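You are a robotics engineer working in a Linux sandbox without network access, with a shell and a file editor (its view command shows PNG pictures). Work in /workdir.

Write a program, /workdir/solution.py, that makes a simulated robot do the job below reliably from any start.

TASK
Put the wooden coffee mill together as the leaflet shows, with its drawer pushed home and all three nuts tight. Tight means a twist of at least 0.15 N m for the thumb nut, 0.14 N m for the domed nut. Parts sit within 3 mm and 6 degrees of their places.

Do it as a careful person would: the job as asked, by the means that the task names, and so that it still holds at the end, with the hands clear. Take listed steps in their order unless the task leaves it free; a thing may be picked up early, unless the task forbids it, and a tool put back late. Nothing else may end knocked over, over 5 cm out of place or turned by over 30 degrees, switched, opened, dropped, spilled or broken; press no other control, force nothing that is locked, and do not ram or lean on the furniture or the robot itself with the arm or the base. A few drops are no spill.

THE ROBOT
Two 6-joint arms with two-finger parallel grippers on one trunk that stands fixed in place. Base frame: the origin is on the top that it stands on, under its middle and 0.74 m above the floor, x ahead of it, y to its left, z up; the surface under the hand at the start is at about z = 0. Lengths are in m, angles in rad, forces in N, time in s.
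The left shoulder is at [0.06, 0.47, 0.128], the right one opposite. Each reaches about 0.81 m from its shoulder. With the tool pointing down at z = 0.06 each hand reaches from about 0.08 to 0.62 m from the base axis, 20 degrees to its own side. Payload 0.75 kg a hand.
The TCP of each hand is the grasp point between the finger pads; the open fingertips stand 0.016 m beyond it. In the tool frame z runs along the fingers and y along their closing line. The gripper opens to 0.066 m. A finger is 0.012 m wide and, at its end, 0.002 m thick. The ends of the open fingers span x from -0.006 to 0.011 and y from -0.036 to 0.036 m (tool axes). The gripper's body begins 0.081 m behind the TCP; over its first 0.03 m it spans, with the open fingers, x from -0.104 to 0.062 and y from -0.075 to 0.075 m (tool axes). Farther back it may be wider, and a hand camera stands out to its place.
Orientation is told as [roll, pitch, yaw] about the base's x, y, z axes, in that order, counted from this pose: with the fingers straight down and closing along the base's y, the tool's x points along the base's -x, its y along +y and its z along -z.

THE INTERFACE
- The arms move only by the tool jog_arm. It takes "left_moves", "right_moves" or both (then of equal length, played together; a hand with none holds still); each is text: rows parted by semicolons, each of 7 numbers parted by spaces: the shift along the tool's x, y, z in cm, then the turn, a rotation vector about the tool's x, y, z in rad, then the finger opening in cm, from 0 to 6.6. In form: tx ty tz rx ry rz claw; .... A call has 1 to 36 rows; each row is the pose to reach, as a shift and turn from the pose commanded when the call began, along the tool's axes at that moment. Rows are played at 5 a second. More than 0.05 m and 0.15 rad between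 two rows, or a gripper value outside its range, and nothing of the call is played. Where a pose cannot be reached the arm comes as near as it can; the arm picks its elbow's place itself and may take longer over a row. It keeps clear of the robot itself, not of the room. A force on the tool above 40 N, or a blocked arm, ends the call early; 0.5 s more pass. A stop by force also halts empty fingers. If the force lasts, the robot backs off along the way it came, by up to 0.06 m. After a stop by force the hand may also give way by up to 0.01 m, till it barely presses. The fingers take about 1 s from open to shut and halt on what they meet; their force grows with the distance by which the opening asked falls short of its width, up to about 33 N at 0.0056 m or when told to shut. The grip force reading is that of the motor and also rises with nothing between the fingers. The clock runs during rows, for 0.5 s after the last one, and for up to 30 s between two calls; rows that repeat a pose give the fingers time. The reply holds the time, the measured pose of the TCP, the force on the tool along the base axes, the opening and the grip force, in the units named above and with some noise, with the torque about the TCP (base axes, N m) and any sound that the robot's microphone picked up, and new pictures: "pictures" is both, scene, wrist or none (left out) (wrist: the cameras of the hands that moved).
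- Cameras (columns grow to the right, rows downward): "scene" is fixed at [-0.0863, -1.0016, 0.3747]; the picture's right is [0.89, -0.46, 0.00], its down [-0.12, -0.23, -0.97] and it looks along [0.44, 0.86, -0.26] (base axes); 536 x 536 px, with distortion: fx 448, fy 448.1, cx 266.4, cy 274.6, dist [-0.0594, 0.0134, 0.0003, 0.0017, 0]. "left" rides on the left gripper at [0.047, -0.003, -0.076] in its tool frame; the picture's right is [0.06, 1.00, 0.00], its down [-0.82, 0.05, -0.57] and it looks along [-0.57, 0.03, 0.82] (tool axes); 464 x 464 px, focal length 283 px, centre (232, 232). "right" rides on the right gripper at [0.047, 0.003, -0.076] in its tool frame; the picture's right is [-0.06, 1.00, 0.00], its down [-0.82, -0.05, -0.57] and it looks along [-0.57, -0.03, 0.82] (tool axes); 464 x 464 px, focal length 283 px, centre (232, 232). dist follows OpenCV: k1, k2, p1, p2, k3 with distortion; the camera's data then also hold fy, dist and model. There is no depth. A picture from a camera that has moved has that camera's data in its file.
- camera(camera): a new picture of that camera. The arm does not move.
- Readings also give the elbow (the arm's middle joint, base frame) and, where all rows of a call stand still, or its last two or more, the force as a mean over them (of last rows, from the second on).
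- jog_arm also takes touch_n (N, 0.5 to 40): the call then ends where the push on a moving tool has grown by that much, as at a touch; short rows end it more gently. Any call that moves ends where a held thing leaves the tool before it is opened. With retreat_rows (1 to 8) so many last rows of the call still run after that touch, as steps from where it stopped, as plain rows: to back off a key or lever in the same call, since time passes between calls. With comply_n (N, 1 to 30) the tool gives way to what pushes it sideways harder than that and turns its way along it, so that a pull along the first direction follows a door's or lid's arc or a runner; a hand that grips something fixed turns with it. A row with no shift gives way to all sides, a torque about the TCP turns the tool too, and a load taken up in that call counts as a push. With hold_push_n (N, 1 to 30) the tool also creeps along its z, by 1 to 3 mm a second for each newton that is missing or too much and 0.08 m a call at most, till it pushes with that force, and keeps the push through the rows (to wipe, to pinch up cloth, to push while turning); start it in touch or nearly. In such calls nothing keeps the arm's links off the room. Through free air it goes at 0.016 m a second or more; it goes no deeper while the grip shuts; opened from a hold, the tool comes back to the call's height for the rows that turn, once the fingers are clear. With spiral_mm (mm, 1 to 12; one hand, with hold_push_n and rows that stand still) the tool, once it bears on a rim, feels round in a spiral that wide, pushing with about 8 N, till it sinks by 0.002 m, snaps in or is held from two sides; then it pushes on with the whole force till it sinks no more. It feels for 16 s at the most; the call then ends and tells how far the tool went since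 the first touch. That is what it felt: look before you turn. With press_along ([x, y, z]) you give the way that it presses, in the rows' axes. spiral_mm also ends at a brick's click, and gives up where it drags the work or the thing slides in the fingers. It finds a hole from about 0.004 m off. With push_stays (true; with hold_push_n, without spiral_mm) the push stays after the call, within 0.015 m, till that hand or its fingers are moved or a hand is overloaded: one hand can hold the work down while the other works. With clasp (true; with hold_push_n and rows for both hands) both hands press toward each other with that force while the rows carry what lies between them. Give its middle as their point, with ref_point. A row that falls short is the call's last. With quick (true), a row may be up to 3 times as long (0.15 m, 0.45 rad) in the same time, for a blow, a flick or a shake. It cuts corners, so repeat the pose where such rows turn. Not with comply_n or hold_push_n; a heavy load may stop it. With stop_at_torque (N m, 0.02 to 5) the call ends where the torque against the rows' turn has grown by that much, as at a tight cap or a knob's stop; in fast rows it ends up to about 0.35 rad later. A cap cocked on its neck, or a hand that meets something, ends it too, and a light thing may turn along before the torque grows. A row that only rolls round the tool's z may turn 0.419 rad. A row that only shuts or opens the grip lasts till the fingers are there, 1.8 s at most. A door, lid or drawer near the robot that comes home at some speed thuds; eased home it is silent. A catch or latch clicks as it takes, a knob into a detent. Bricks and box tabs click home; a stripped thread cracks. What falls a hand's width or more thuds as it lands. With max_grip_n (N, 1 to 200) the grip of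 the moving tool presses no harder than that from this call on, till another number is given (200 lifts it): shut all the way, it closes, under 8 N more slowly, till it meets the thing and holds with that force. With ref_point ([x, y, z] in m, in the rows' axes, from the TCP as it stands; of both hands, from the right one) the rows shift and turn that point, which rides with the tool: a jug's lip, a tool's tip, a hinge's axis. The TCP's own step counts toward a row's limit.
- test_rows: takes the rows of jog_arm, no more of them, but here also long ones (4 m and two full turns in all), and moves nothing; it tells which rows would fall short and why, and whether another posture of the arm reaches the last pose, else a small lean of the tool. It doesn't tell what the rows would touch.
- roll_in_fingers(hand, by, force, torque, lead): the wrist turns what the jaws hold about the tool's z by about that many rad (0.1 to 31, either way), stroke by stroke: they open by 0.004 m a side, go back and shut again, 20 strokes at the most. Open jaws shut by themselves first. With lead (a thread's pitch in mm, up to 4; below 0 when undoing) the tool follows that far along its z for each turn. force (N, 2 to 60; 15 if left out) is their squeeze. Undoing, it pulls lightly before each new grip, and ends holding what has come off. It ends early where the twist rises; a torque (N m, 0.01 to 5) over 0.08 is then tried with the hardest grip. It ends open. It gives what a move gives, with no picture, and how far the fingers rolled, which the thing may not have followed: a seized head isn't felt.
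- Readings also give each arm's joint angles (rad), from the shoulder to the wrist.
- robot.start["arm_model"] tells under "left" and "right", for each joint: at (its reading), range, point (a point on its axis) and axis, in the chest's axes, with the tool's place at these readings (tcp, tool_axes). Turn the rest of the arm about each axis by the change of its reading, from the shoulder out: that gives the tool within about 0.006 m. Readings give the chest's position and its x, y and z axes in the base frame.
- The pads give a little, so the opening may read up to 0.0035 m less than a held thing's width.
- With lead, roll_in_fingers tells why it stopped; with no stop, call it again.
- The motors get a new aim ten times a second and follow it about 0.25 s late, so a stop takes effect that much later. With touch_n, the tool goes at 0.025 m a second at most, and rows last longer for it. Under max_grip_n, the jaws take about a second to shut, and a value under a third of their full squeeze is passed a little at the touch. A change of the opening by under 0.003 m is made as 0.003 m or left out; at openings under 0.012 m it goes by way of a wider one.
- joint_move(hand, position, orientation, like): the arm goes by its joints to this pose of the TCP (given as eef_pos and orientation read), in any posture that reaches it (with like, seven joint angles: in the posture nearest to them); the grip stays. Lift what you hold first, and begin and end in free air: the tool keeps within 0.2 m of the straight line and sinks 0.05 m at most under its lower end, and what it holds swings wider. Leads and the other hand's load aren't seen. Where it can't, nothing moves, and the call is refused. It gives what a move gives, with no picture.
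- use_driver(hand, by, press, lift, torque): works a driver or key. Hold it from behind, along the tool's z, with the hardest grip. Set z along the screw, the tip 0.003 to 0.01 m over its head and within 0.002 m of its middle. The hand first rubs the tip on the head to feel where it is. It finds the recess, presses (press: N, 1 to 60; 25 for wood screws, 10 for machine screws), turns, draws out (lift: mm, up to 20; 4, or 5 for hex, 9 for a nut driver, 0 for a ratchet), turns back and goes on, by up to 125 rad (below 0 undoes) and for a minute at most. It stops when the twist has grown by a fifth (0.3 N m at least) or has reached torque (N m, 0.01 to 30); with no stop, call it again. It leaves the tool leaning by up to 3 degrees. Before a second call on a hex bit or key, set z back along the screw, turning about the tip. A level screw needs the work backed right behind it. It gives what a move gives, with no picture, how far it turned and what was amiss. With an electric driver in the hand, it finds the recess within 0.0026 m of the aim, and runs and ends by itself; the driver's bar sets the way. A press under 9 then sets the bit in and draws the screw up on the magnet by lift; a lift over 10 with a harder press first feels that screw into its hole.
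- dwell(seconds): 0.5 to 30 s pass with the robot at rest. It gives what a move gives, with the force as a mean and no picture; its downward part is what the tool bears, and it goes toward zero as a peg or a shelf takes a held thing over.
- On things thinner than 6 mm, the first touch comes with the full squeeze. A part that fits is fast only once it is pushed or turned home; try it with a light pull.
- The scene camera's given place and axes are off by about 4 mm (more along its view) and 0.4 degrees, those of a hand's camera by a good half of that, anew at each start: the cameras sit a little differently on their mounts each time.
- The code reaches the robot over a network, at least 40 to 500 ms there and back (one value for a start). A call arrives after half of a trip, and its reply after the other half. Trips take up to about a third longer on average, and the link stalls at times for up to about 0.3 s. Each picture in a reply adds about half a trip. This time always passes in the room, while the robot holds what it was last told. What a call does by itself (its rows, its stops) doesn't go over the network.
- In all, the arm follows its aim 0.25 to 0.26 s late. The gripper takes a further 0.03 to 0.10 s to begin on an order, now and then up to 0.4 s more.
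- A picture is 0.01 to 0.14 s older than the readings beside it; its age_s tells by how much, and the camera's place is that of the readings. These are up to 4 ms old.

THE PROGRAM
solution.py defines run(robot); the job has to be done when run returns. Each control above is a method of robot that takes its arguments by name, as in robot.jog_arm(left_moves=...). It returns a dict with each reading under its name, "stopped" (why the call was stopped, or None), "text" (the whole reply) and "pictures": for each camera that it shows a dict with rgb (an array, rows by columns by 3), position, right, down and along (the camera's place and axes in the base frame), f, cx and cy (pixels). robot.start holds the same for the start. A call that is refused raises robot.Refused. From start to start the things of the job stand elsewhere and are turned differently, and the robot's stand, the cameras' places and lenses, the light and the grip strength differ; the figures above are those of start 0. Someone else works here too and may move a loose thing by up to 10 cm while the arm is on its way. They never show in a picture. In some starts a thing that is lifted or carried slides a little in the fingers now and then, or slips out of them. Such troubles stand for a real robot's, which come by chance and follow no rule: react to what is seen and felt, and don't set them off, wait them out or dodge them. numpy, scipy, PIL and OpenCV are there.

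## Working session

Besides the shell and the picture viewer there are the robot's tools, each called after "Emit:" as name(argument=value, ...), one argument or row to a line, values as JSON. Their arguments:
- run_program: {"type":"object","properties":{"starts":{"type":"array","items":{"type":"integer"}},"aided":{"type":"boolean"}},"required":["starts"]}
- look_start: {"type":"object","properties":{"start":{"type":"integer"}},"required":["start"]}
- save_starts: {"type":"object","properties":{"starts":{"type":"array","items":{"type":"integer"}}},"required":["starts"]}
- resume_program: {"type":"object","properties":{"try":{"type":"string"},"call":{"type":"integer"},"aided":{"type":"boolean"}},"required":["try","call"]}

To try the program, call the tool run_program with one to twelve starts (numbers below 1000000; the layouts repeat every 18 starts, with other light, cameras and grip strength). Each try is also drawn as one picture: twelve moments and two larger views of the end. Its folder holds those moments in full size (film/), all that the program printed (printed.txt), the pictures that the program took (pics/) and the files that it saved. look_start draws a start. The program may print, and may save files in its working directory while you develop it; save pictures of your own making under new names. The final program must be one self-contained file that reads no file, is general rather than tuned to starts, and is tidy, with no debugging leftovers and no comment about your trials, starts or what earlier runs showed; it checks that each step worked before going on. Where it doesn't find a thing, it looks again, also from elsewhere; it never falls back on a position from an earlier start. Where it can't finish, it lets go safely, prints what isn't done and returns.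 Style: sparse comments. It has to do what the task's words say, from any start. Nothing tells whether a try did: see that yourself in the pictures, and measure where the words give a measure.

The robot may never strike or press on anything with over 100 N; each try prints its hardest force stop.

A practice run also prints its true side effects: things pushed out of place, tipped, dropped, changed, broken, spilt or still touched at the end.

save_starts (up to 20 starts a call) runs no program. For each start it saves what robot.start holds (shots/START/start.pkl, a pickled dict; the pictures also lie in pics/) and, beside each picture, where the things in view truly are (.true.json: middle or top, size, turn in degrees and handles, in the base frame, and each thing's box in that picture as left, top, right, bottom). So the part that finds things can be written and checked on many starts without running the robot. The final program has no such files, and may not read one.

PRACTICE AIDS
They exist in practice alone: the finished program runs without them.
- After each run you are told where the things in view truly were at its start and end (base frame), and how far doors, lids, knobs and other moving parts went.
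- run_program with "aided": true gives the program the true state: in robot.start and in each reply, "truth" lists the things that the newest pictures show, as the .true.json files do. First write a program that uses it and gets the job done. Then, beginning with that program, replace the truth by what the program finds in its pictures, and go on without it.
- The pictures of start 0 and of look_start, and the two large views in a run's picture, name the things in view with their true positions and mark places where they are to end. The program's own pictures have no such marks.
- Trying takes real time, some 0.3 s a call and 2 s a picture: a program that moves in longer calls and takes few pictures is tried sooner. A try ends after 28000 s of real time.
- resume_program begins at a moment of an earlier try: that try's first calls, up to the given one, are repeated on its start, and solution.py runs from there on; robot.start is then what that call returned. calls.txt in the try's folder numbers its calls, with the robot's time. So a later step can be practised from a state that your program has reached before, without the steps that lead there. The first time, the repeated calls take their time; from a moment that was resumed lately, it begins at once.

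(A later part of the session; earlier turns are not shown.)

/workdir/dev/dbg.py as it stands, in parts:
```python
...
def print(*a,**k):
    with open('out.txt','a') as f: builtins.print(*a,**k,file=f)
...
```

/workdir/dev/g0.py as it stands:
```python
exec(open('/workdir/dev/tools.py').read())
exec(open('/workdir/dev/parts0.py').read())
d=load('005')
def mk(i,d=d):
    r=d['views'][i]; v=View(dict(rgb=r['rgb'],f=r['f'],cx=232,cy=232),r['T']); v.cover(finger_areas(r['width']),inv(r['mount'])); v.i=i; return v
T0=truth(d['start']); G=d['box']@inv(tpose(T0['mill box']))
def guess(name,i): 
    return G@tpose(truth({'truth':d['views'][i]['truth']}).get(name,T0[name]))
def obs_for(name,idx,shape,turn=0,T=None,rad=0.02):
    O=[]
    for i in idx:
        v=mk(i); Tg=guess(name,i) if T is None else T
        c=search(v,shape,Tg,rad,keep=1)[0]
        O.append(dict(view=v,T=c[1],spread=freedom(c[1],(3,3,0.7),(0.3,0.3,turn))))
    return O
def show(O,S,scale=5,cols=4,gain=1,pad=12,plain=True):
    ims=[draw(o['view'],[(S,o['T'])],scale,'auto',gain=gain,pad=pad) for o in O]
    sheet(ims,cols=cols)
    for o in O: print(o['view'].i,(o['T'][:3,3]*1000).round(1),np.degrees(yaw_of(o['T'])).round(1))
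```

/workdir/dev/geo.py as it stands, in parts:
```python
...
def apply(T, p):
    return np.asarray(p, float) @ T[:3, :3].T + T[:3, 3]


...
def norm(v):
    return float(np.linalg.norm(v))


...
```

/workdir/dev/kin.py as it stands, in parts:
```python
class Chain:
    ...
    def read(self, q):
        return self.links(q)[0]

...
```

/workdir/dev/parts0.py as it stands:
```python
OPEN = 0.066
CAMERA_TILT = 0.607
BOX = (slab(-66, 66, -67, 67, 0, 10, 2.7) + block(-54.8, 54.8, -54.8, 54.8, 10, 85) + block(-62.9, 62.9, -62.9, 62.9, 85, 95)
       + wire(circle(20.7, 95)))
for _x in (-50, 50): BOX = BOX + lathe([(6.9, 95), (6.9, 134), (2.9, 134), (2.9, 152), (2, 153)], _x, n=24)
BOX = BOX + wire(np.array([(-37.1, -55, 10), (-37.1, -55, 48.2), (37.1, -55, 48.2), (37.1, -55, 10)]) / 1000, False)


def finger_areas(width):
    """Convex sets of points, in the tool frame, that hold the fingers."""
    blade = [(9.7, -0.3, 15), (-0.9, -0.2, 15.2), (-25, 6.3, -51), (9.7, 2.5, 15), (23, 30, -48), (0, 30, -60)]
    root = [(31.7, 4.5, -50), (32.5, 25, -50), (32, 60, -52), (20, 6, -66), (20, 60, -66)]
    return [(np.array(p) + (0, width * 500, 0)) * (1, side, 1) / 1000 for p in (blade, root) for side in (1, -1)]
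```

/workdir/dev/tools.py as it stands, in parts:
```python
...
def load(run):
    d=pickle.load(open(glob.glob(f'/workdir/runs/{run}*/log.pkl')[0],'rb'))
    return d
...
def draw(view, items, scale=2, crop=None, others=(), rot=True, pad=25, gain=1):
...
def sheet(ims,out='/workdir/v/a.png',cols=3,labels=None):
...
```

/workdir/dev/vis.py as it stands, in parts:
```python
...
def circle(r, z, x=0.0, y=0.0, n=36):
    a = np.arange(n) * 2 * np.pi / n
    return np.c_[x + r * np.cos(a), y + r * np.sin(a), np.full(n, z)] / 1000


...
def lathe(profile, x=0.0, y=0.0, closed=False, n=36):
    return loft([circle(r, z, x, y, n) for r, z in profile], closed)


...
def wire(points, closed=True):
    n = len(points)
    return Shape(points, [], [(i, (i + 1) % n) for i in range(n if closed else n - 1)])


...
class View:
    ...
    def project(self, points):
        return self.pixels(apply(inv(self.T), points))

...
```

View /workdir/v/a.png

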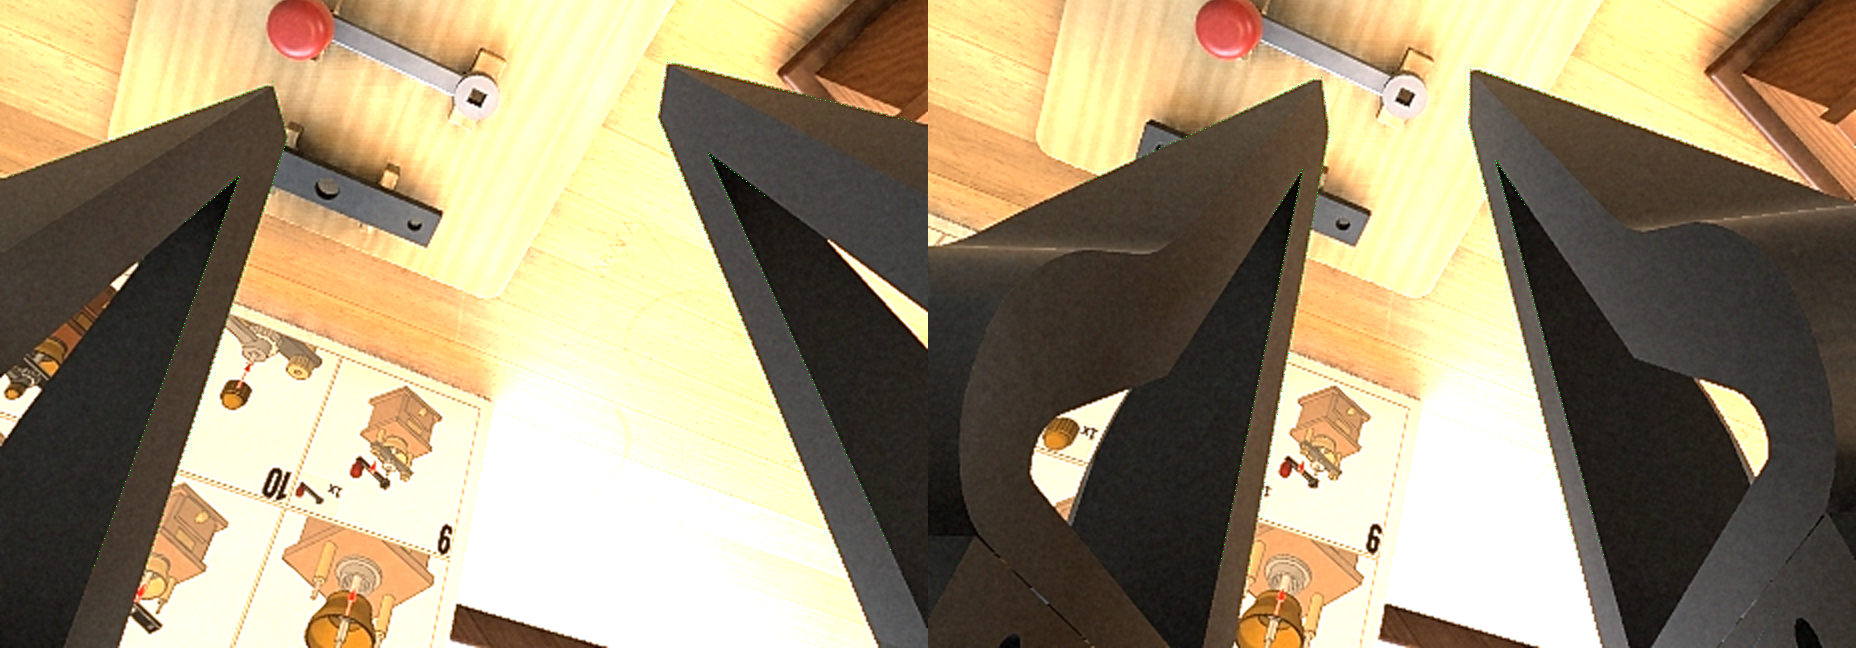

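```bash
cd /workdir; export OMP_NUM_THREADS=1; grep -h NOTE runs/00[345]*/printed.txt | cut -c1-400 | head -5; cat > dev/h6.py <<'E'
exec(open('/workdir/dev/g0.py').read())
for i in range(129,141):
    k,kw,r=d['log'][i]
    if 'right_eef_pos' in r: print(i,k,r['right_eef_pos'],'d %.3f'%norm(np.array(r['right_eef_pos'])-(0.237,-0.375,0.02)))
ims=[]
v=mk(32); v.covered[:]=0
mast=lathe([(45,0),(45,45)])
ims.append(draw(v,[(mast,G)],3,(300,260,464,464),gain=1.5))
def bear(p): return BOX+wire(circle(p['r1'],p['z']))+wire(circle(p['r2'],p['z']))
d2=load('008_start2')
for i in (3,4):
    v=mk(i,d2); P=v.project(apply(d2['box'],(0,0,0.09))).astype(int)
    ims.append(draw(v,[(wire(circle(10,62))+wire(circle(20.7,95)),d2['box'])],6,(P[0]-50,P[1]-50,P[0]+50,P[1]+50),gain=3))
sheet(ims,cols=3)
E
python3 dev/h6.py
```

```text
  [156] jog_arm NOTE None ["right hand out of reach, approached as far as the arm can: row 2 (row 2: the arm would meet the robot's body; short by 0.017 m and 0.0 rad)"]
129 jog_arm [0.2146, -0.2778, 0.0953] d 0.125
130 jog_arm [0.2036, -0.3379, 0.0934] d 0.089
131 jog_arm [0.2007, -0.3354, 0.05] d 0.062
133 jog_arm [0.2025, -0.3387, 0.0903] d 0.086
134 jog_arm [0.2298, -0.2677, 0.1035] d 0.136
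135 jog_arm [0.2252, -0.2686, 0.0616] d 0.115
137 jog_arm [0.2251, -0.268, 0.0965] d 0.132
138 jog_arm [0.2011, -0.3975, 0.0991] d 0.090
139 jog_arm [0.2023, -0.3991, 0.062] d 0.060
```

View /workdir/v/a.png

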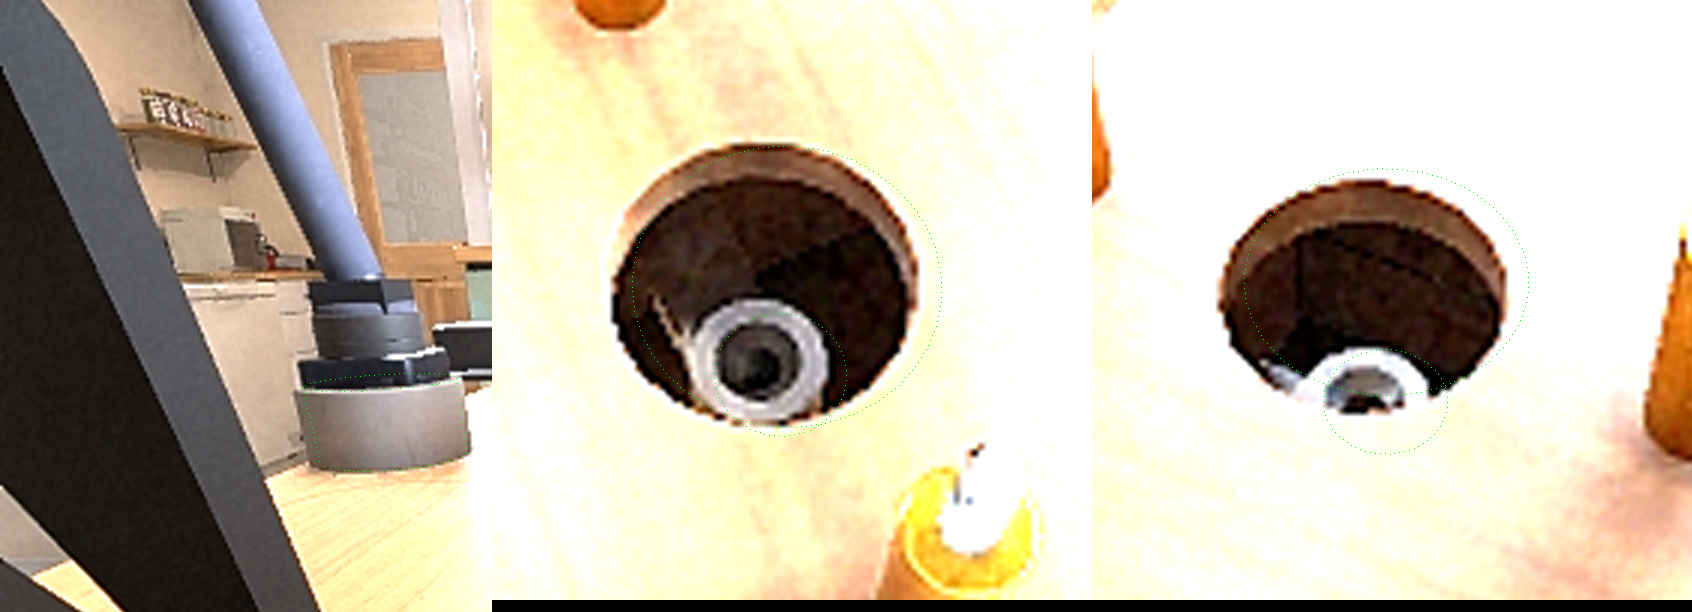

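```bash
cd /workdir; ls; ls dev; wc -l dev/*.py; cat dev/b; cat dev/geo.py dev/vis.py
```

```text
b
dev
pics
runs
shots
solution.py
start0
v
arm.py
arm0.py
arm_v1.py
base0.py
boxfit.pkl
check.py
dbg.py
e1.py
e2.py
e3.py
e4.py
f1.py
g0.py
g1.py
g2.py
g3.py
g4.py
g5.py
g6.py
geo.py
h1.py
h2.py
h3.py
h4.py
h5.py
h6.py
kin.py
mont.py
parts0.py
t1.py
t2.py
t3.py
t4.py
t5.py
t6.py
t7.py
t8.py
tools.py
u1.py
u2.py
u3.py
vis.py
  186 dev/arm.py
   46 dev/arm0.py
  193 dev/arm_v1.py
   35 dev/base0.py
    8 dev/check.py
   30 dev/dbg.py
   66 dev/e1.py
   40 dev/e2.py
   71 dev/e3.py
   29 dev/e4.py
   13 dev/f1.py
   19 dev/g0.py
    6 dev/g1.py
   12 dev/g2.py
    8 dev/g3.py
   17 dev/g4.py
   19 dev/g5.py
   18 dev/g6.py
   73 dev/geo.py
    3 dev/h1.py
   16 dev/h2.py
    5 dev/h3.py
   14 dev/h4.py
   44 dev/h5.py
   14 dev/h6.py
   58 dev/kin.py
   18 dev/mont.py
   15 dev/parts0.py
   15 dev/t1.py
   17 dev/t2.py
   22 dev/t3.py
    7 dev/t4.py
   35 dev/t5.py
   11 dev/t6.py
   44 dev/t7.py
   21 dev/t8.py
   97 dev/tools.py
   12 dev/u1.py
    4 dev/u2.py
   20 dev/u3.py
  278 dev/vis.py
 1659 total
import cv2
import numpy as np
from scipy.spatial.transform import Rotation as Rot

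DOWN = np.diag([-1.0, 1.0, -1.0])


def rotation(v):
    return cv2.Rodrigues(np.asarray(v, float))[0]


def rotvec(R):
    return Rot.from_matrix(R).as_rotvec()


def pose(R=None, p=(0, 0, 0)):
    T = np.eye(4)
    if R is not None:
        T[:3, :3] = R
    T[:3, 3] = p
    return T


def shift(x=0.0, y=0.0, z=0.0):
    return pose(None, (x, y, z))


def spin(yaw, p=(0, 0, 0)):
    return pose(rotation((0, 0, yaw)), p)


def inv(T):
    return pose(T[:3, :3].T, -T[:3, :3].T @ T[:3, 3])


def apply(T, p):
    return np.asarray(p, float) @ T[:3, :3].T + T[:3, 3]


def difference(A, B):
    """Shift and turn, in the outer frame's axes, that take B to A."""
    return np.r_[A[:3, 3] - B[:3, 3], rotvec(A[:3, :3] @ B[:3, :3].T)]


def moved(T, d):
    return pose(rotation(d[3:]) @ T[:3, :3], T[:3, 3] + d[:3])


def yaw_of(T):
    return np.arctan2(T[1, 0] - T[0, 1], T[0, 0] + T[1, 1])


def tilt_of(T):
    return np.arccos(np.clip(T[2, 2], -1, 1))


def wrap(a, period=2 * np.pi):
    return (a + period / 2) % period - period / 2


def norm(v):
    return float(np.linalg.norm(v))


def tool_pose(p, yaw=0.0, lean=0.0):
    """Fingers down, camera side facing along yaw, fingertips leaning forward by lean."""
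    return pose(rotation((0, 0, yaw)) @ rotation((0, -lean, 0)) @ DOWN, p)


def read_pose(reply, hand):
    return pose(Rot.from_euler('xyz', reply[hand + '_orientation']).as_matrix() @ DOWN, reply[hand + '_eef_pos'])


class Shape:
    """A triangle mesh with the edges that can show in a picture."""

    def __init__(self, points, faces, wires=()):
        self.points, self.faces, self.wires = np.array(points, float), np.array(faces, int).reshape(-1, 3), list(wires)
        a, b, c = self.points[self.faces].transpose(1, 0, 2)
        normals = np.cross(b - a, c - a)
        self.normals = normals / np.maximum(np.linalg.norm(normals, axis=1, keepdims=True), 1e-15)
        sides = {}
        for k, face in enumerate(self.faces.tolist()):
            for i in range(3):
                sides.setdefault(tuple(sorted((face[i], face[i - 1]))), []).append(k)
        pairs = [(e, f) for e, f in sides.items() if len(f) == 2]
        self.ends = np.array([e for e, _ in pairs] + self.wires, int).reshape(-1, 2)
        self.beside = np.array([f for _, f in pairs], int).reshape(-1, 2)
        self.crease = np.einsum('ij,ij->i', *self.normals[self.beside].transpose(1, 0, 2)) < 0.85

    def __add__(self, other):
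        n = len(self.points)
        return Shape(np.vstack([self.points, other.points]), np.vstack([self.faces, other.faces + n]),
                     self.wires + [(i + n, j + n) for i, j in other.wires])

    def at(self, T):
        return Shape(apply(T, self.points), self.faces, self.wires)

    def outline(self, eye):
        front = np.einsum('ij,ij->i', self.normals, eye - self.points[self.faces[:, 0]]) > 0
        a, b = front[self.beside].T
        return self.ends[np.r_[(a != b) | (self.crease & a), np.ones(len(self.wires), bool)]], front


def loft(rings, closed=False):
    """Skin over rings of points that run counter-clockwise, from the lowest ring up."""
    m, n = len(rings), len(rings[0])
    faces = []
    for k in range(m if closed else m - 1):
        lo, hi = k * n, (k + 1) % m * n
        for i in range(n):
            j = (i + 1) % n
            faces += [(lo + i, lo + j, hi + j), (lo + i, hi + j, hi + i)]
    points = np.vstack(rings)
    if not closed:
        points = np.vstack([points, rings[0].mean(0), rings[-1].mean(0)])
        for i in range(n):
            j = (i + 1) % n
            faces += [(m * n, j, i), (m * n + 1, (m - 1) * n + i, (m - 1) * n + j)]
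    return Shape(points, faces)


def circle(r, z, x=0.0, y=0.0, n=36):
    a = np.arange(n) * 2 * np.pi / n
    return np.c_[x + r * np.cos(a), y + r * np.sin(a), np.full(n, z)] / 1000


def oblong(x0, x1, y0, y1, z):
    return np.array([(x0, y0, z), (x1, y0, z), (x1, y1, z), (x0, y1, z)]) / 1000


def lathe(profile, x=0.0, y=0.0, closed=False, n=36):
    return loft([circle(r, z, x, y, n) for r, z in profile], closed)


def block(x0, x1, y0, y1, z0, z1):
    return loft([oblong(x0, x1, y0, y1, z) for z in (z0, z1)])


def slab(x0, x1, y0, y1, z0, z1, edge, corner=None):
    """A block with rounded edges and corners."""
    corner = edge + 0.1 if corner is None else corner
    a = (np.arange(16) % 4 / 3 + np.arange(16) // 4) * np.pi / 2
    centres = np.repeat([(x1 - corner, y1 - corner), (x0 + corner, y1 - corner),
                         (x0 + corner, y0 + corner), (x1 - corner, y0 + corner)], 4, 0)
    b = np.radians([0, 30, 60, 90])
    levels = [(edge * (1 - np.sin(t)), z0 + edge * (1 - np.cos(t))) for t in b]
    levels += [(edge * (1 - np.cos(t)), z1 - edge * (1 - np.sin(t))) for t in b]
    return loft([np.c_[centres + (corner - inset) * np.c_[np.cos(a), np.sin(a)], np.full(16, z)] / 1000
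                 for inset, z in levels])


def wire(points, closed=True):
    n = len(points)
    return Shape(points, [], [(i, (i + 1) % n) for i in range(n if closed else n - 1)])


def hidden(points, scene):
    """Which points (camera frame) lie behind a face of the (shape, pose in the camera frame) pairs."""
    out = np.zeros(len(points), bool)
    rays = points.astype(np.float32)
    reach = 1 - 0.0007 / np.linalg.norm(points, axis=1)
    for shape, T in scene:
        a, b, c = apply(T, shape.points)[shape.faces].transpose(1, 0, 2)
        volume = np.einsum('ij,ij->i', a, np.cross(b, c))
        front = volume < 0
        a, b, c, volume = a[front], b[front], c[front], volume[front]
        u, v, w = (rays @ np.cross(p, q).T.astype(np.float32) for p, q in ((a, b), (b, c), (c, a)))
        i, j = np.nonzero((u <= 0) & (v <= 0) & (w <= 0))
        near = volume[j] > (u[i, j] + v[i, j] + w[i, j]) * reach[i]
        out[i[near]] = True
    return out


class View:
    """A hand camera's picture, with the camera's pose and the area that the fingers cover."""

    def __init__(self, picture, T):
        self.rgb = np.asarray(picture['rgb'])
        self.image = cv2.GaussianBlur(self.rgb.astype(np.float32), (0, 0), 0.6)
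        self.f, self.centre = picture['f'], np.array([picture['cx'], picture['cy']]) - 0.5
        self.T = T
        self.covered = np.zeros(self.rgb.shape[:2], np.uint8)
        self.maps = None

    def pixels(self, points):
        return self.f * points[..., :2] / np.maximum(points[..., 2:], 1e-3) + self.centre

    def project(self, points):
        return self.pixels(apply(inv(self.T), points))

    def on_plane(self, uv, z):
        uv = np.asarray(uv, float)
        rays = np.concatenate([(uv - self.centre) / self.f, np.ones(uv.shape[:-1] + (1,))], -1) @ self.T[:3, :3].T
        return self.T[:3, 3] + rays * ((z - self.T[2, 3]) / np.minimum(rays[..., 2:], -1e-3))

    def cover(self, areas, T):
        for points in areas:
            uv = np.clip(self.pixels(apply(T, points)), -3000, 3000)
            cv2.fillConvexPoly(self.covered, cv2.convexHull(np.round(uv).astype(np.int32)), 1)
        self.covered = cv2.dilate(self.covered, np.ones((7, 7), np.uint8))

    def edge_maps(self):
        """Edge strength in eight directions, spread by a few pixels."""
        if self.maps is None:
            gx, gy = (cv2.Sobel(self.image, cv2.CV_32F, *d) / 8 for d in ((1, 0), (0, 1)))
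            floor = 8 + 0.25 * self.image.mean(2)
            maps = []
            for a in np.arange(8) * np.pi / 8:
                across, along = (np.linalg.norm(gx * np.cos(b) + gy * np.sin(b), axis=2) for b in (a, a + np.pi / 2))
                g = np.maximum(across - along, 0) ** 2
                g = (g / (g + floor)).astype(np.float32)
                g = cv2.GaussianBlur(cv2.dilate(g, np.ones((3, 3))), (0, 0), 1.2) - 0.5 * cv2.GaussianBlur(g, (0, 0), 6)
                g[self.covered > 0] = 0.15
                maps.append(np.pad(g[1:-1, 1:-1], 1, constant_values=0.15))
            self.maps = np.array(maps)
        return self.maps

    def free(self, uv):
        h, w = self.covered.shape
        u, v = np.round(uv).astype(int).T
        inside = (u > 2) & (v > 2) & (u < w - 3) & (v < h - 3)
        return inside & (self.covered[np.clip(v, 0, h - 1), np.clip(u, 0, w - 1)] == 0)

    def samples(self, shape, T, others=(), spacing=3.0, everywhere=False):
        """Visible edge points of a shape: their two mesh points and the share between them."""
        M = inv(self.T) @ T
        ends, _ = shape.outline(inv(M)[:3, 3])
        P = apply(M, shape.points)[ends]
        ahead = P[..., 2].min(1) > 0.02
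        ends, P = ends[ahead], P[ahead]
        length = np.minimum(np.linalg.norm(np.diff(self.pixels(P), axis=1)[:, 0], axis=1), 1500)
        total = np.r_[0, np.cumsum(length)]
        s = np.arange(spacing / 2, total[-1], spacing)
        k = np.searchsorted(total, s, 'right') - 1
        t = (s - total[k]) / length[k]
        points = P[k, 0] + (P[k, 1] - P[k, 0]) * t[:, None]
        keep = np.nonzero(self.free(self.pixels(points)) | everywhere)[0]
        scene = [(shape, M)] + [(o, inv(self.T) @ To) for o, To in others]
        keep = keep[~hidden(points[keep], scene)]
        return ends[k[keep]], t[keep]

    def trace(self, points, ends, t):
        """World points, pixels and edge normals of samples."""
        a, b = points[ends].transpose(1, 0, 2)
        P = a + (b - a) * t[:, None]
        d = self.project(b) - self.project(a)
        d /= np.maximum(np.linalg.norm(d, axis=1, keepdims=True), 1e-9)
        return P, self.project(P), np.c_[-d[:, 1], d[:, 0]]

    def edges(self, uv, normals, reach):
        """Offsets and strengths of the colour edges along each normal."""
        s = np.arange(-reach - 1.5, reach + 1.6, 0.5)
        line = uv[:, None] + normals[:, None] * s[None, :, None]
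        along = np.c_[normals[:, 1], -normals[:, 0]][:, None]
        colour = sum(cv2.remap(self.image, (line + k * along).astype(np.float32), None, cv2.INTER_CUBIC,
                               borderMode=cv2.BORDER_REPLICATE) for k in (-1.3, 0, 1.3)) / 3
        step = colour[:, 2:] - colour[:, :-2]
        grey = step.mean(2, keepdims=True)
        g = np.sqrt(grey[..., 0] ** 2 + 3 * ((step - grey) ** 2).sum(2))
        left, mid, right = g[:, :-2], g[:, 1:-1], g[:, 2:]
        peak = (mid >= left) & (mid > right) & self.free(line[:, 2:-2].reshape(-1, 2)).reshape(mid.shape)
        offset = s[2:-2] + 0.25 * (left - right) / np.minimum(left + right - 2 * mid, -1e-6)
        floor = 8 + 0.25 * colour[:, 2:-2].mean(2)
        return offset, np.where(peak, mid ** 2 / (mid ** 2 + floor), 0)

    def jacobian(self, P, normals, pivot):
        """Pixel motion along the normals for a shift and a turn about pivot, in world axes."""
        C = apply(inv(self.T), P)
        g = np.c_[normals, -(normals * C[:, :2]).sum(1) / C[:, 2]] * (self.f / C[:, 2:]) @ self.T[:3, :3].T
        return np.c_[g, np.cross(P - pivot, g)]


def pick_edges(offset, strength, predicted, sigma):
    r = offset - predicted[:, None]
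    w = strength * np.exp(-0.5 * (r / sigma) ** 2)
    k = w.argmax(1)
    rows = np.arange(len(k))
    return offset[rows, k], w[rows, k]


class Fit:
    def __init__(self, T, score, count, covariance):
        self.T, self.score, self.count, self.covariance = T, score, count, covariance


def fit(views, shape, T, spread, others=(), reaches=(8, 4, 2.5), prior=None):
    """Lay a shape's edges on those of the pictures.

    spread: 6 x k matrix, the one-sigma shifts and turns (world axes, about T's origin) that the pose may take.
    """
    prior = T if prior is None else prior
    x = np.linalg.lstsq(spread, difference(T, prior), rcond=None)[0]
    H, score, count = np.eye(len(x)), 0.0, 0
    for reach in reaches:
        T = moved(prior, spread @ x)
        parts = []
        for view in views:
            P, uv, normals = view.trace(apply(T, shape.points), *view.samples(shape, T, others))
            if len(P):
                parts.append((*view.edges(uv, normals, reach), view.jacobian(P, normals, T[:3, 3]) @ spread))
        if not parts:
            return Fit(T, 0.0, 0, spread @ spread.T)
        offset, strength, J = (np.vstack(p) for p in zip(*parts))
        dx = np.zeros(len(x))
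        for sigma in np.geomspace(reach * 0.6, max(0.6, reach * 0.2), 7):
            target, w = pick_edges(offset, strength, J @ dx, sigma)
            w = w / (4 * sigma ** 2)
            H = (J.T * w) @ J + np.eye(len(x))
            dx = np.linalg.solve(H, (J.T * w) @ target - x)
        x = x + dx
        score, count = pick_edges(offset, strength, J @ dx, 0.8)[1].mean(), len(J)
    return Fit(moved(prior, spread @ x), score, count, spread @ np.linalg.inv(H) @ spread.T)


def freedom(T, shifts, turns):
    """Spread along the axes of T: shifts in mm, turns in degrees."""
    R = T[:3, :3]
    S = np.block([[R * np.array(shifts) / 1000, np.zeros((3, 3))], [np.zeros((3, 3)), R * np.radians(turns)]])
    return S[:, np.abs(S).max(0) > 0]


def search(view, shape, T, radius, turns=(0.0,), keep=4):
    """The best places for a shape within radius of T and turned about the vertical, as (score, pose) pairs."""
    maps = view.edge_maps()
    step = 2.5 * norm(T[:3, 3] - view.T[:3, 3]) / view.f
    line = np.arange(-int(radius / step), int(radius / step) + 1) * step
    grid = np.stack([*np.meshgrid(line, line), np.zeros((len(line),) * 2)], -1).reshape(-1, 3)
    offsets = (grid @ view.T[:3, :3]).astype(np.float32)
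    found = []
    for turn in turns:
        Tt = moved(T, np.array([0, 0, 0, 0, 0, turn]))
        P, _, normals = view.trace(apply(Tt, shape.points), *view.samples(shape, Tt, everywhere=True))
        if len(P) < 10:
            continue
        some = np.linspace(0, len(P) - 1, min(len(P), 120)).astype(int)
        bins = np.round(np.arctan2(*normals[some].T[::-1]) * 8 / np.pi).astype(int) % 8
        uv = view.pixels(apply(inv(view.T), P[some]).astype(np.float32) + offsets[:, None])
        u, v = np.clip(uv + 0.5, 0, len(maps[0]) - 1).astype(int).transpose(2, 0, 1)
        scores = maps[bins, v, u].mean(1).reshape(len(line), -1)
        peaks = np.nonzero((scores == cv2.dilate(scores, np.ones((7, 7)))).ravel())[0]
        for k in peaks[np.argsort(-scores.ravel()[peaks])[:keep]]:
            found.append((scores.ravel()[k], shift(*grid[k]) @ Tt))
    return sorted(found, key=lambda f: -f[0])[:keep]


def spread_of(covariance):
    values, vectors = np.linalg.eigh(covariance)
    return vectors * np.sqrt(np.maximum(values, 1e-14))

cat: dev/b: No such file or directory
```

```bash
cd /workdir/dev; cat parts0.py kin.py arm.py
```

```text
OPEN = 0.066
CAMERA_TILT = 0.607
BOX = (slab(-66, 66, -67, 67, 0, 10, 2.7) + block(-54.8, 54.8, -54.8, 54.8, 10, 85) + block(-62.9, 62.9, -62.9, 62.9, 85, 95)
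       + wire(circle(20.7, 95)))
for _x in (-50, 50): BOX = BOX + lathe([(6.9, 95), (6.9, 134), (2.9, 134), (2.9, 152), (2, 153)], _x, n=24)
BOX = BOX + wire(np.array([(-37.1, -55, 10), (-37.1, -55, 48.2), (37.1, -55, 48.2), (37.1, -55, 10)]) / 1000, False)


def finger_areas(width):
    """Convex sets of points, in the tool frame, that hold the fingers."""
    blade = [(9.7, -0.3, 15), (-0.9, -0.2, 15.2), (-25, 6.3, -51), (9.7, 2.5, 15), (23, 30, -48), (0, 30, -60)]
    root = [(31.7, 4.5, -50), (32.5, 25, -50), (32, 60, -52), (20, 6, -66), (20, 60, -66)]
    return [(np.array(p) + (0, width * 500, 0)) * (1, side, 1) / 1000 for p in (blade, root) for side in (1, -1)]


class Chain:
    """Kinematics of one arm in the base frame, with the errors found by calibration."""
    USED = [0, 1, 3, 4, 5, 6]
    # One-sigma errors: joint offsets, give under gravity, shift and turn of the foot, and of the camera mount.
    SIGMA = np.r_[0.03, 0.02, 0.03, 0.06, 0.06, 0.06, 0, 0.002, 0.004, 0.02, 0.02, 0,
                  0.008, 0.008, 0.005, 0.006, 0.006, 0, [0.002] * 3, [0.004] * 3]

    def __init__(self, model, chest):
        self.q0 = np.array(model['at'])[self.USED]
        self.lo, self.hi = np.array(model['range'])[self.USED].T
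        self.points = np.array(model['point'])[self.USED] + chest
        axes = np.array(model['axis'])[self.USED]
        self.axes = axes / np.linalg.norm(axes, axis=1, keepdims=True)
        self.tool = pose(Rot.from_matrix(np.array(model['tool_axes']).T).as_matrix(), np.array(model['tcp']) + chest)
        self.shoulder = self.points[1]
        self.errors = np.zeros(len(self.SIGMA))

    def links(self, q):
        T, axes, points = np.eye(4), [], []
        for axis, point, angle in zip(self.axes, self.points, q - self.q0):
            axes.append(T[:3, :3] @ axis)
            points.append(apply(T, point))
            R = rotation(axis * angle)
            T = T @ pose(R, point - R @ point)
        return T @ self.tool, np.array(axes), np.array(points)

    def read(self, q):
        return self.links(q)[0]

    def gravity(self, q):
        T, axes, p = self.links(q)
        centres = np.array([0.3 * p[1] + 0.7 * p[2], *(p[2:5] + p[3:]) / 2, apply(T, (-0.01, 0, -0.1))])
        weights = np.outer([0.8, 0.35, 0.4, 0.12, 0.6], (0, 0, -9.81))
        return np.array([0] + [np.cross(centres[j - 1:] - p[j], weights[j - 1:]).sum(0) @ axes[j] for j in range(1, 6)])

    def true(self, q):
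        e = self.errors
        T = self.read(q + e[:6] + e[6:12] * self.gravity(q))
        R = rotation(e[15:18])
        return pose(R, e[12:15] + self.shoulder - R @ self.shoulder) @ T

    def jacobian(self, q, point):
        _, axes, points = self.links(q)
        return np.hstack([np.cross(axes, point - points), axes]).T

    def solve(self, goal, q, forward=None, margin=0.0):
        """Joint readings that put the tool at goal, and whether there are any."""
        forward = forward or self.true
        for _ in range(40):
            e = difference(goal, forward(q))
            if np.abs(e).max() < 1e-5:
                break
            J = self.jacobian(q, self.read(q)[:3, 3])
            dq = np.linalg.solve(J.T @ J + 1e-5 * np.eye(6), J.T @ e)
            q = np.clip(q + dq * min(1, 0.4 / np.abs(dq).max()), self.lo + margin, self.hi - margin)
        return q, np.abs(e).max() < 2e-4


FRICTION = np.array([0.002, 0.002, 0.005, 0.002, 0.003, 0.002])
LOAD_FRICTION = np.array([0, 0.002, 0, 0, 0, 0])
SAG = np.array([0, 0.002, 0, 0, 0, 0])


class Trouble(Exception):
    """A step went wrong and may be tried again."""


class Arm:
    """One hand: moves in true coordinates, makes up for joint friction and takes pictures."""

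    def __init__(self, robot, name):
        self.robot, self.name = robot, name
        self.side = 1 if name == 'left' else -1
        self.chain = Chain(robot.start['arm_model'][name], np.array(robot.start['chest position']))
        camera = robot.start['pictures'][name]
        axes = Rot.from_matrix(np.array([camera['right'], camera['down'], camera['along']]).T).as_matrix()
        self.given_mount = inv(read_pose(robot.start, name)) @ pose(axes, camera['position'])
        self.opening = OPEN
        self.note(robot.start)
        self.heading = np.zeros(6)
        self.aim = self.q + self.lag(self.q, self.heading)

    @property
    def mount(self):
        return moved(self.given_mount, self.chain.errors[18:])

    @property
    def T(self):
        return self.chain.true(self.q)

    def note(self, reply):
        self.reply = reply
        joints = np.array(reply[self.name + '_joint angles'])[Chain.USED]
        self.q = self.chain.solve(read_pose(reply, self.name), joints, self.chain.read)[0]
        self.width = reply[self.name + '_grip_width']

    def lag(self, q, heading):
        """How far the command has to lie beyond q for joints that arrive with this heading."""
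        load = self.chain.gravity(q)
        return heading * (FRICTION + LOAD_FRICTION * np.abs(load)) - SAG * load

    def play(self, aims, **options):
        """Send joint aims as rows; tells whether all were played."""
        origin = inv(self.chain.read(self.aim))
        steps = [origin @ self.chain.read(aim) for aim in aims]
        rows = [' '.join('%.4f' % v for v in np.r_[D[:3, 3] * 100, rotvec(D[:3, :3]), self.opening * 100]) for D in steps]
        self.note(self.robot.jog_arm(**{self.name + '_moves': '; '.join(rows)}, **options))
        if self.reply['stopped'] or 'out of reach' in self.reply['text']:
            self.forget()
            return False
        self.aim = aims[-1]
        return True

    def forget(self):
        self.heading = np.zeros(6)
        self.aim = self.q + self.lag(self.q, self.heading)

    def line(self, goal, step=0.03, start=None):
        """Joint angles along the straight line to goal, or None where the arm can't follow it."""
        q = self.q if start is None else start
        T = self.chain.true(q)
        d = difference(goal, T)
        n = int(np.ceil(max(norm(d[:3]) / step, norm(d[3:]) / min(0.11, 8 * step), 1e-6)))
        path = [q]
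        for k in range(1, n + 1):
            q, ok = self.chain.solve(moved(T, d * k / n), q, margin=0.03)
            if not ok:
                return None
            path.append(q)
        return path

    def follow(self, path, learn=1.0, hold=1, **options):
        """Go along joint angles. In free air, learn takes up that share of what is missed at the end."""
        aims, travel = [], np.zeros(6)
        for a, b in zip(path, path[1:]):
            self.heading = np.clip(self.heading + (b - a) / 0.001, -1, 1)
            travel = np.where((b - a) * travel >= 0, travel, 0) + b - a
            aims.append(b + self.lag(b, self.heading))
        aims += aims[-1:] * hold
        while aims:
            count = 36 if len(aims) <= 36 else 30
            if not self.play(aims[:count], **options):
                return False
            aims = aims[count:]
        self.aim = self.aim + learn * (np.abs(travel) > 0.004) * (self.q - path[-1])
        return True

    def move(self, goal, step=0.03, **options):
        path = self.line(goal, step)
        if path is None:
            raise Trouble('the %s hand cannot reach there' % self.name)
        if not self.follow(path, **options):
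            raise Trouble('the %s hand was stopped: %s' % (self.name, self.reply['stopped'] or 'out of reach'))

    def grip(self, opening, **options):
        self.opening = opening
        self.play([self.aim] * 2, **options)

    def look(self):
        reply = self.robot.camera(camera=self.name)
        if self.name + '_eef_pos' in reply:
            self.note(reply)
        view = View(reply['pictures'][self.name], self.T @ self.mount)
        view.q, view.width, view.tool = self.q, self.width, self.T
        view.cover(finger_areas(self.width), inv(self.mount))
        return view

    def aimed(self, target, yaw, tilt, distance):
        """The tool pose from which the camera looks at target, tilt away from straight down."""
        T = tool_pose((0, 0, 0), yaw, tilt - CAMERA_TILT)
        camera = T @ self.mount
        return shift(*(np.array(target) - distance * camera[:3, 2] - camera[:3, 3])) @ T

    def bearing(self, p):
        return np.arctan2(*(np.array(p[:2]) - self.chain.shoulder[:2])[::-1])

    def can_reach(self, goal):
        seed = self.chain.solve(tool_pose((0.3, 0.25 * self.side, 0.15)), self.chain.q0)[0]
        return self.chain.solve(goal, seed, margin=0.06)[1]


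class Calibration:
    """Finds both arms' errors from sightings of things that stand upright at a known height."""

    def __init__(self, arms):
        self.arms, self.sightings, self.marks, self.fingers = arms, [], [], {}
        self.covariance = np.eye(len(Chain.SIGMA) * len(arms))

    def new_mark(self, T):
        self.marks.append(T)
        return len(self.marks) - 1

    def camera_jacobian(self, arm, q, point):
        """How the errors, in sigmas, move what the camera sees at point."""
        J = arm.chain.jacobian(q, point)
        tool = arm.chain.true(q)
        blocks = [J, J * arm.chain.gravity(q)]
        for R, pivot in ((np.eye(3), arm.chain.shoulder), (tool[:3, :3], (tool @ arm.mount)[:3, 3])):
            blocks.append(np.block([[R, np.cross(R.T, point - pivot).T], [np.zeros((3, 3)), R]]))
        return np.hstack(blocks) * Chain.SIGMA

    def doubt(self, arm, q, point):
        n, k = len(Chain.SIGMA), self.arms.index(arm)
        J = self.camera_jacobian(arm, q, point)
        return J @ self.covariance[k * n:k * n + n, k * n:k * n + n] @ J.T

    def add(self, arm, view, found, mark):
        floor = np.diag(np.r_[[0.0003] * 3, [0.002] * 3] ** 2)
        weight = np.linalg.cholesky(np.linalg.inv(4 * found.covariance + floor)).T
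        self.sightings.append((arm, view.q, inv(view.T) @ found.T, weight, mark))

    def solve(self):
        n = len(Chain.SIGMA)
        first = n * len(self.arms)
        size = first + 3 * len(self.marks)
        scale = np.maximum(Chain.SIGMA, 1e-9)
        for _ in range(4):
            H = np.diag(np.r_[np.ones(first), np.ones(size - first) * 1e-2])
            g = np.r_[np.concatenate([arm.chain.errors / scale for arm in self.arms]), np.zeros(size - first)]
            for k, arm in enumerate(self.arms):
                if arm.name in self.fingers:
                    offset, weight = self.fingers[arm.name]
                    J, part = weight * Chain.SIGMA[18:], slice(k * n + 18, k * n + n)
                    H[part, part] += J.T @ J
                    g[part] += J.T @ weight @ (arm.chain.errors[18:] - offset)
            self.misfit = []
            for arm, q, seen, weight, mark in self.sightings:
                T, k = arm.chain.true(q) @ arm.mount @ seen, self.arms.index(arm)
                r = weight @ difference(T, self.marks[mark])
                J = np.zeros((6, size))
                J[:, k * n:k * n + n] = weight @ self.camera_jacobian(arm, q, T[:3, 3])
                J[:, first + 3 * mark:first + 3 * mark + 3] = -weight[:, [0, 1, 5]]
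                self.misfit.append(norm(r))
                trust = 1 if _ < 2 else 1 / (1 + (norm(r) / 5) ** 2)
                H += trust * J.T @ J
                g += trust * J.T @ r
            step = -np.linalg.solve(H, g)
            for k, arm in enumerate(self.arms):
                arm.chain.errors = arm.chain.errors + step[k * n:k * n + n] * Chain.SIGMA
            for m, (x, y, turn) in enumerate(step[first:].reshape(-1, 3)):
                self.marks[m] = moved(self.marks[m], np.array([x, y, 0, 0, 0, turn]))
        self.covariance = np.linalg.inv(H)[:first, :first]
```

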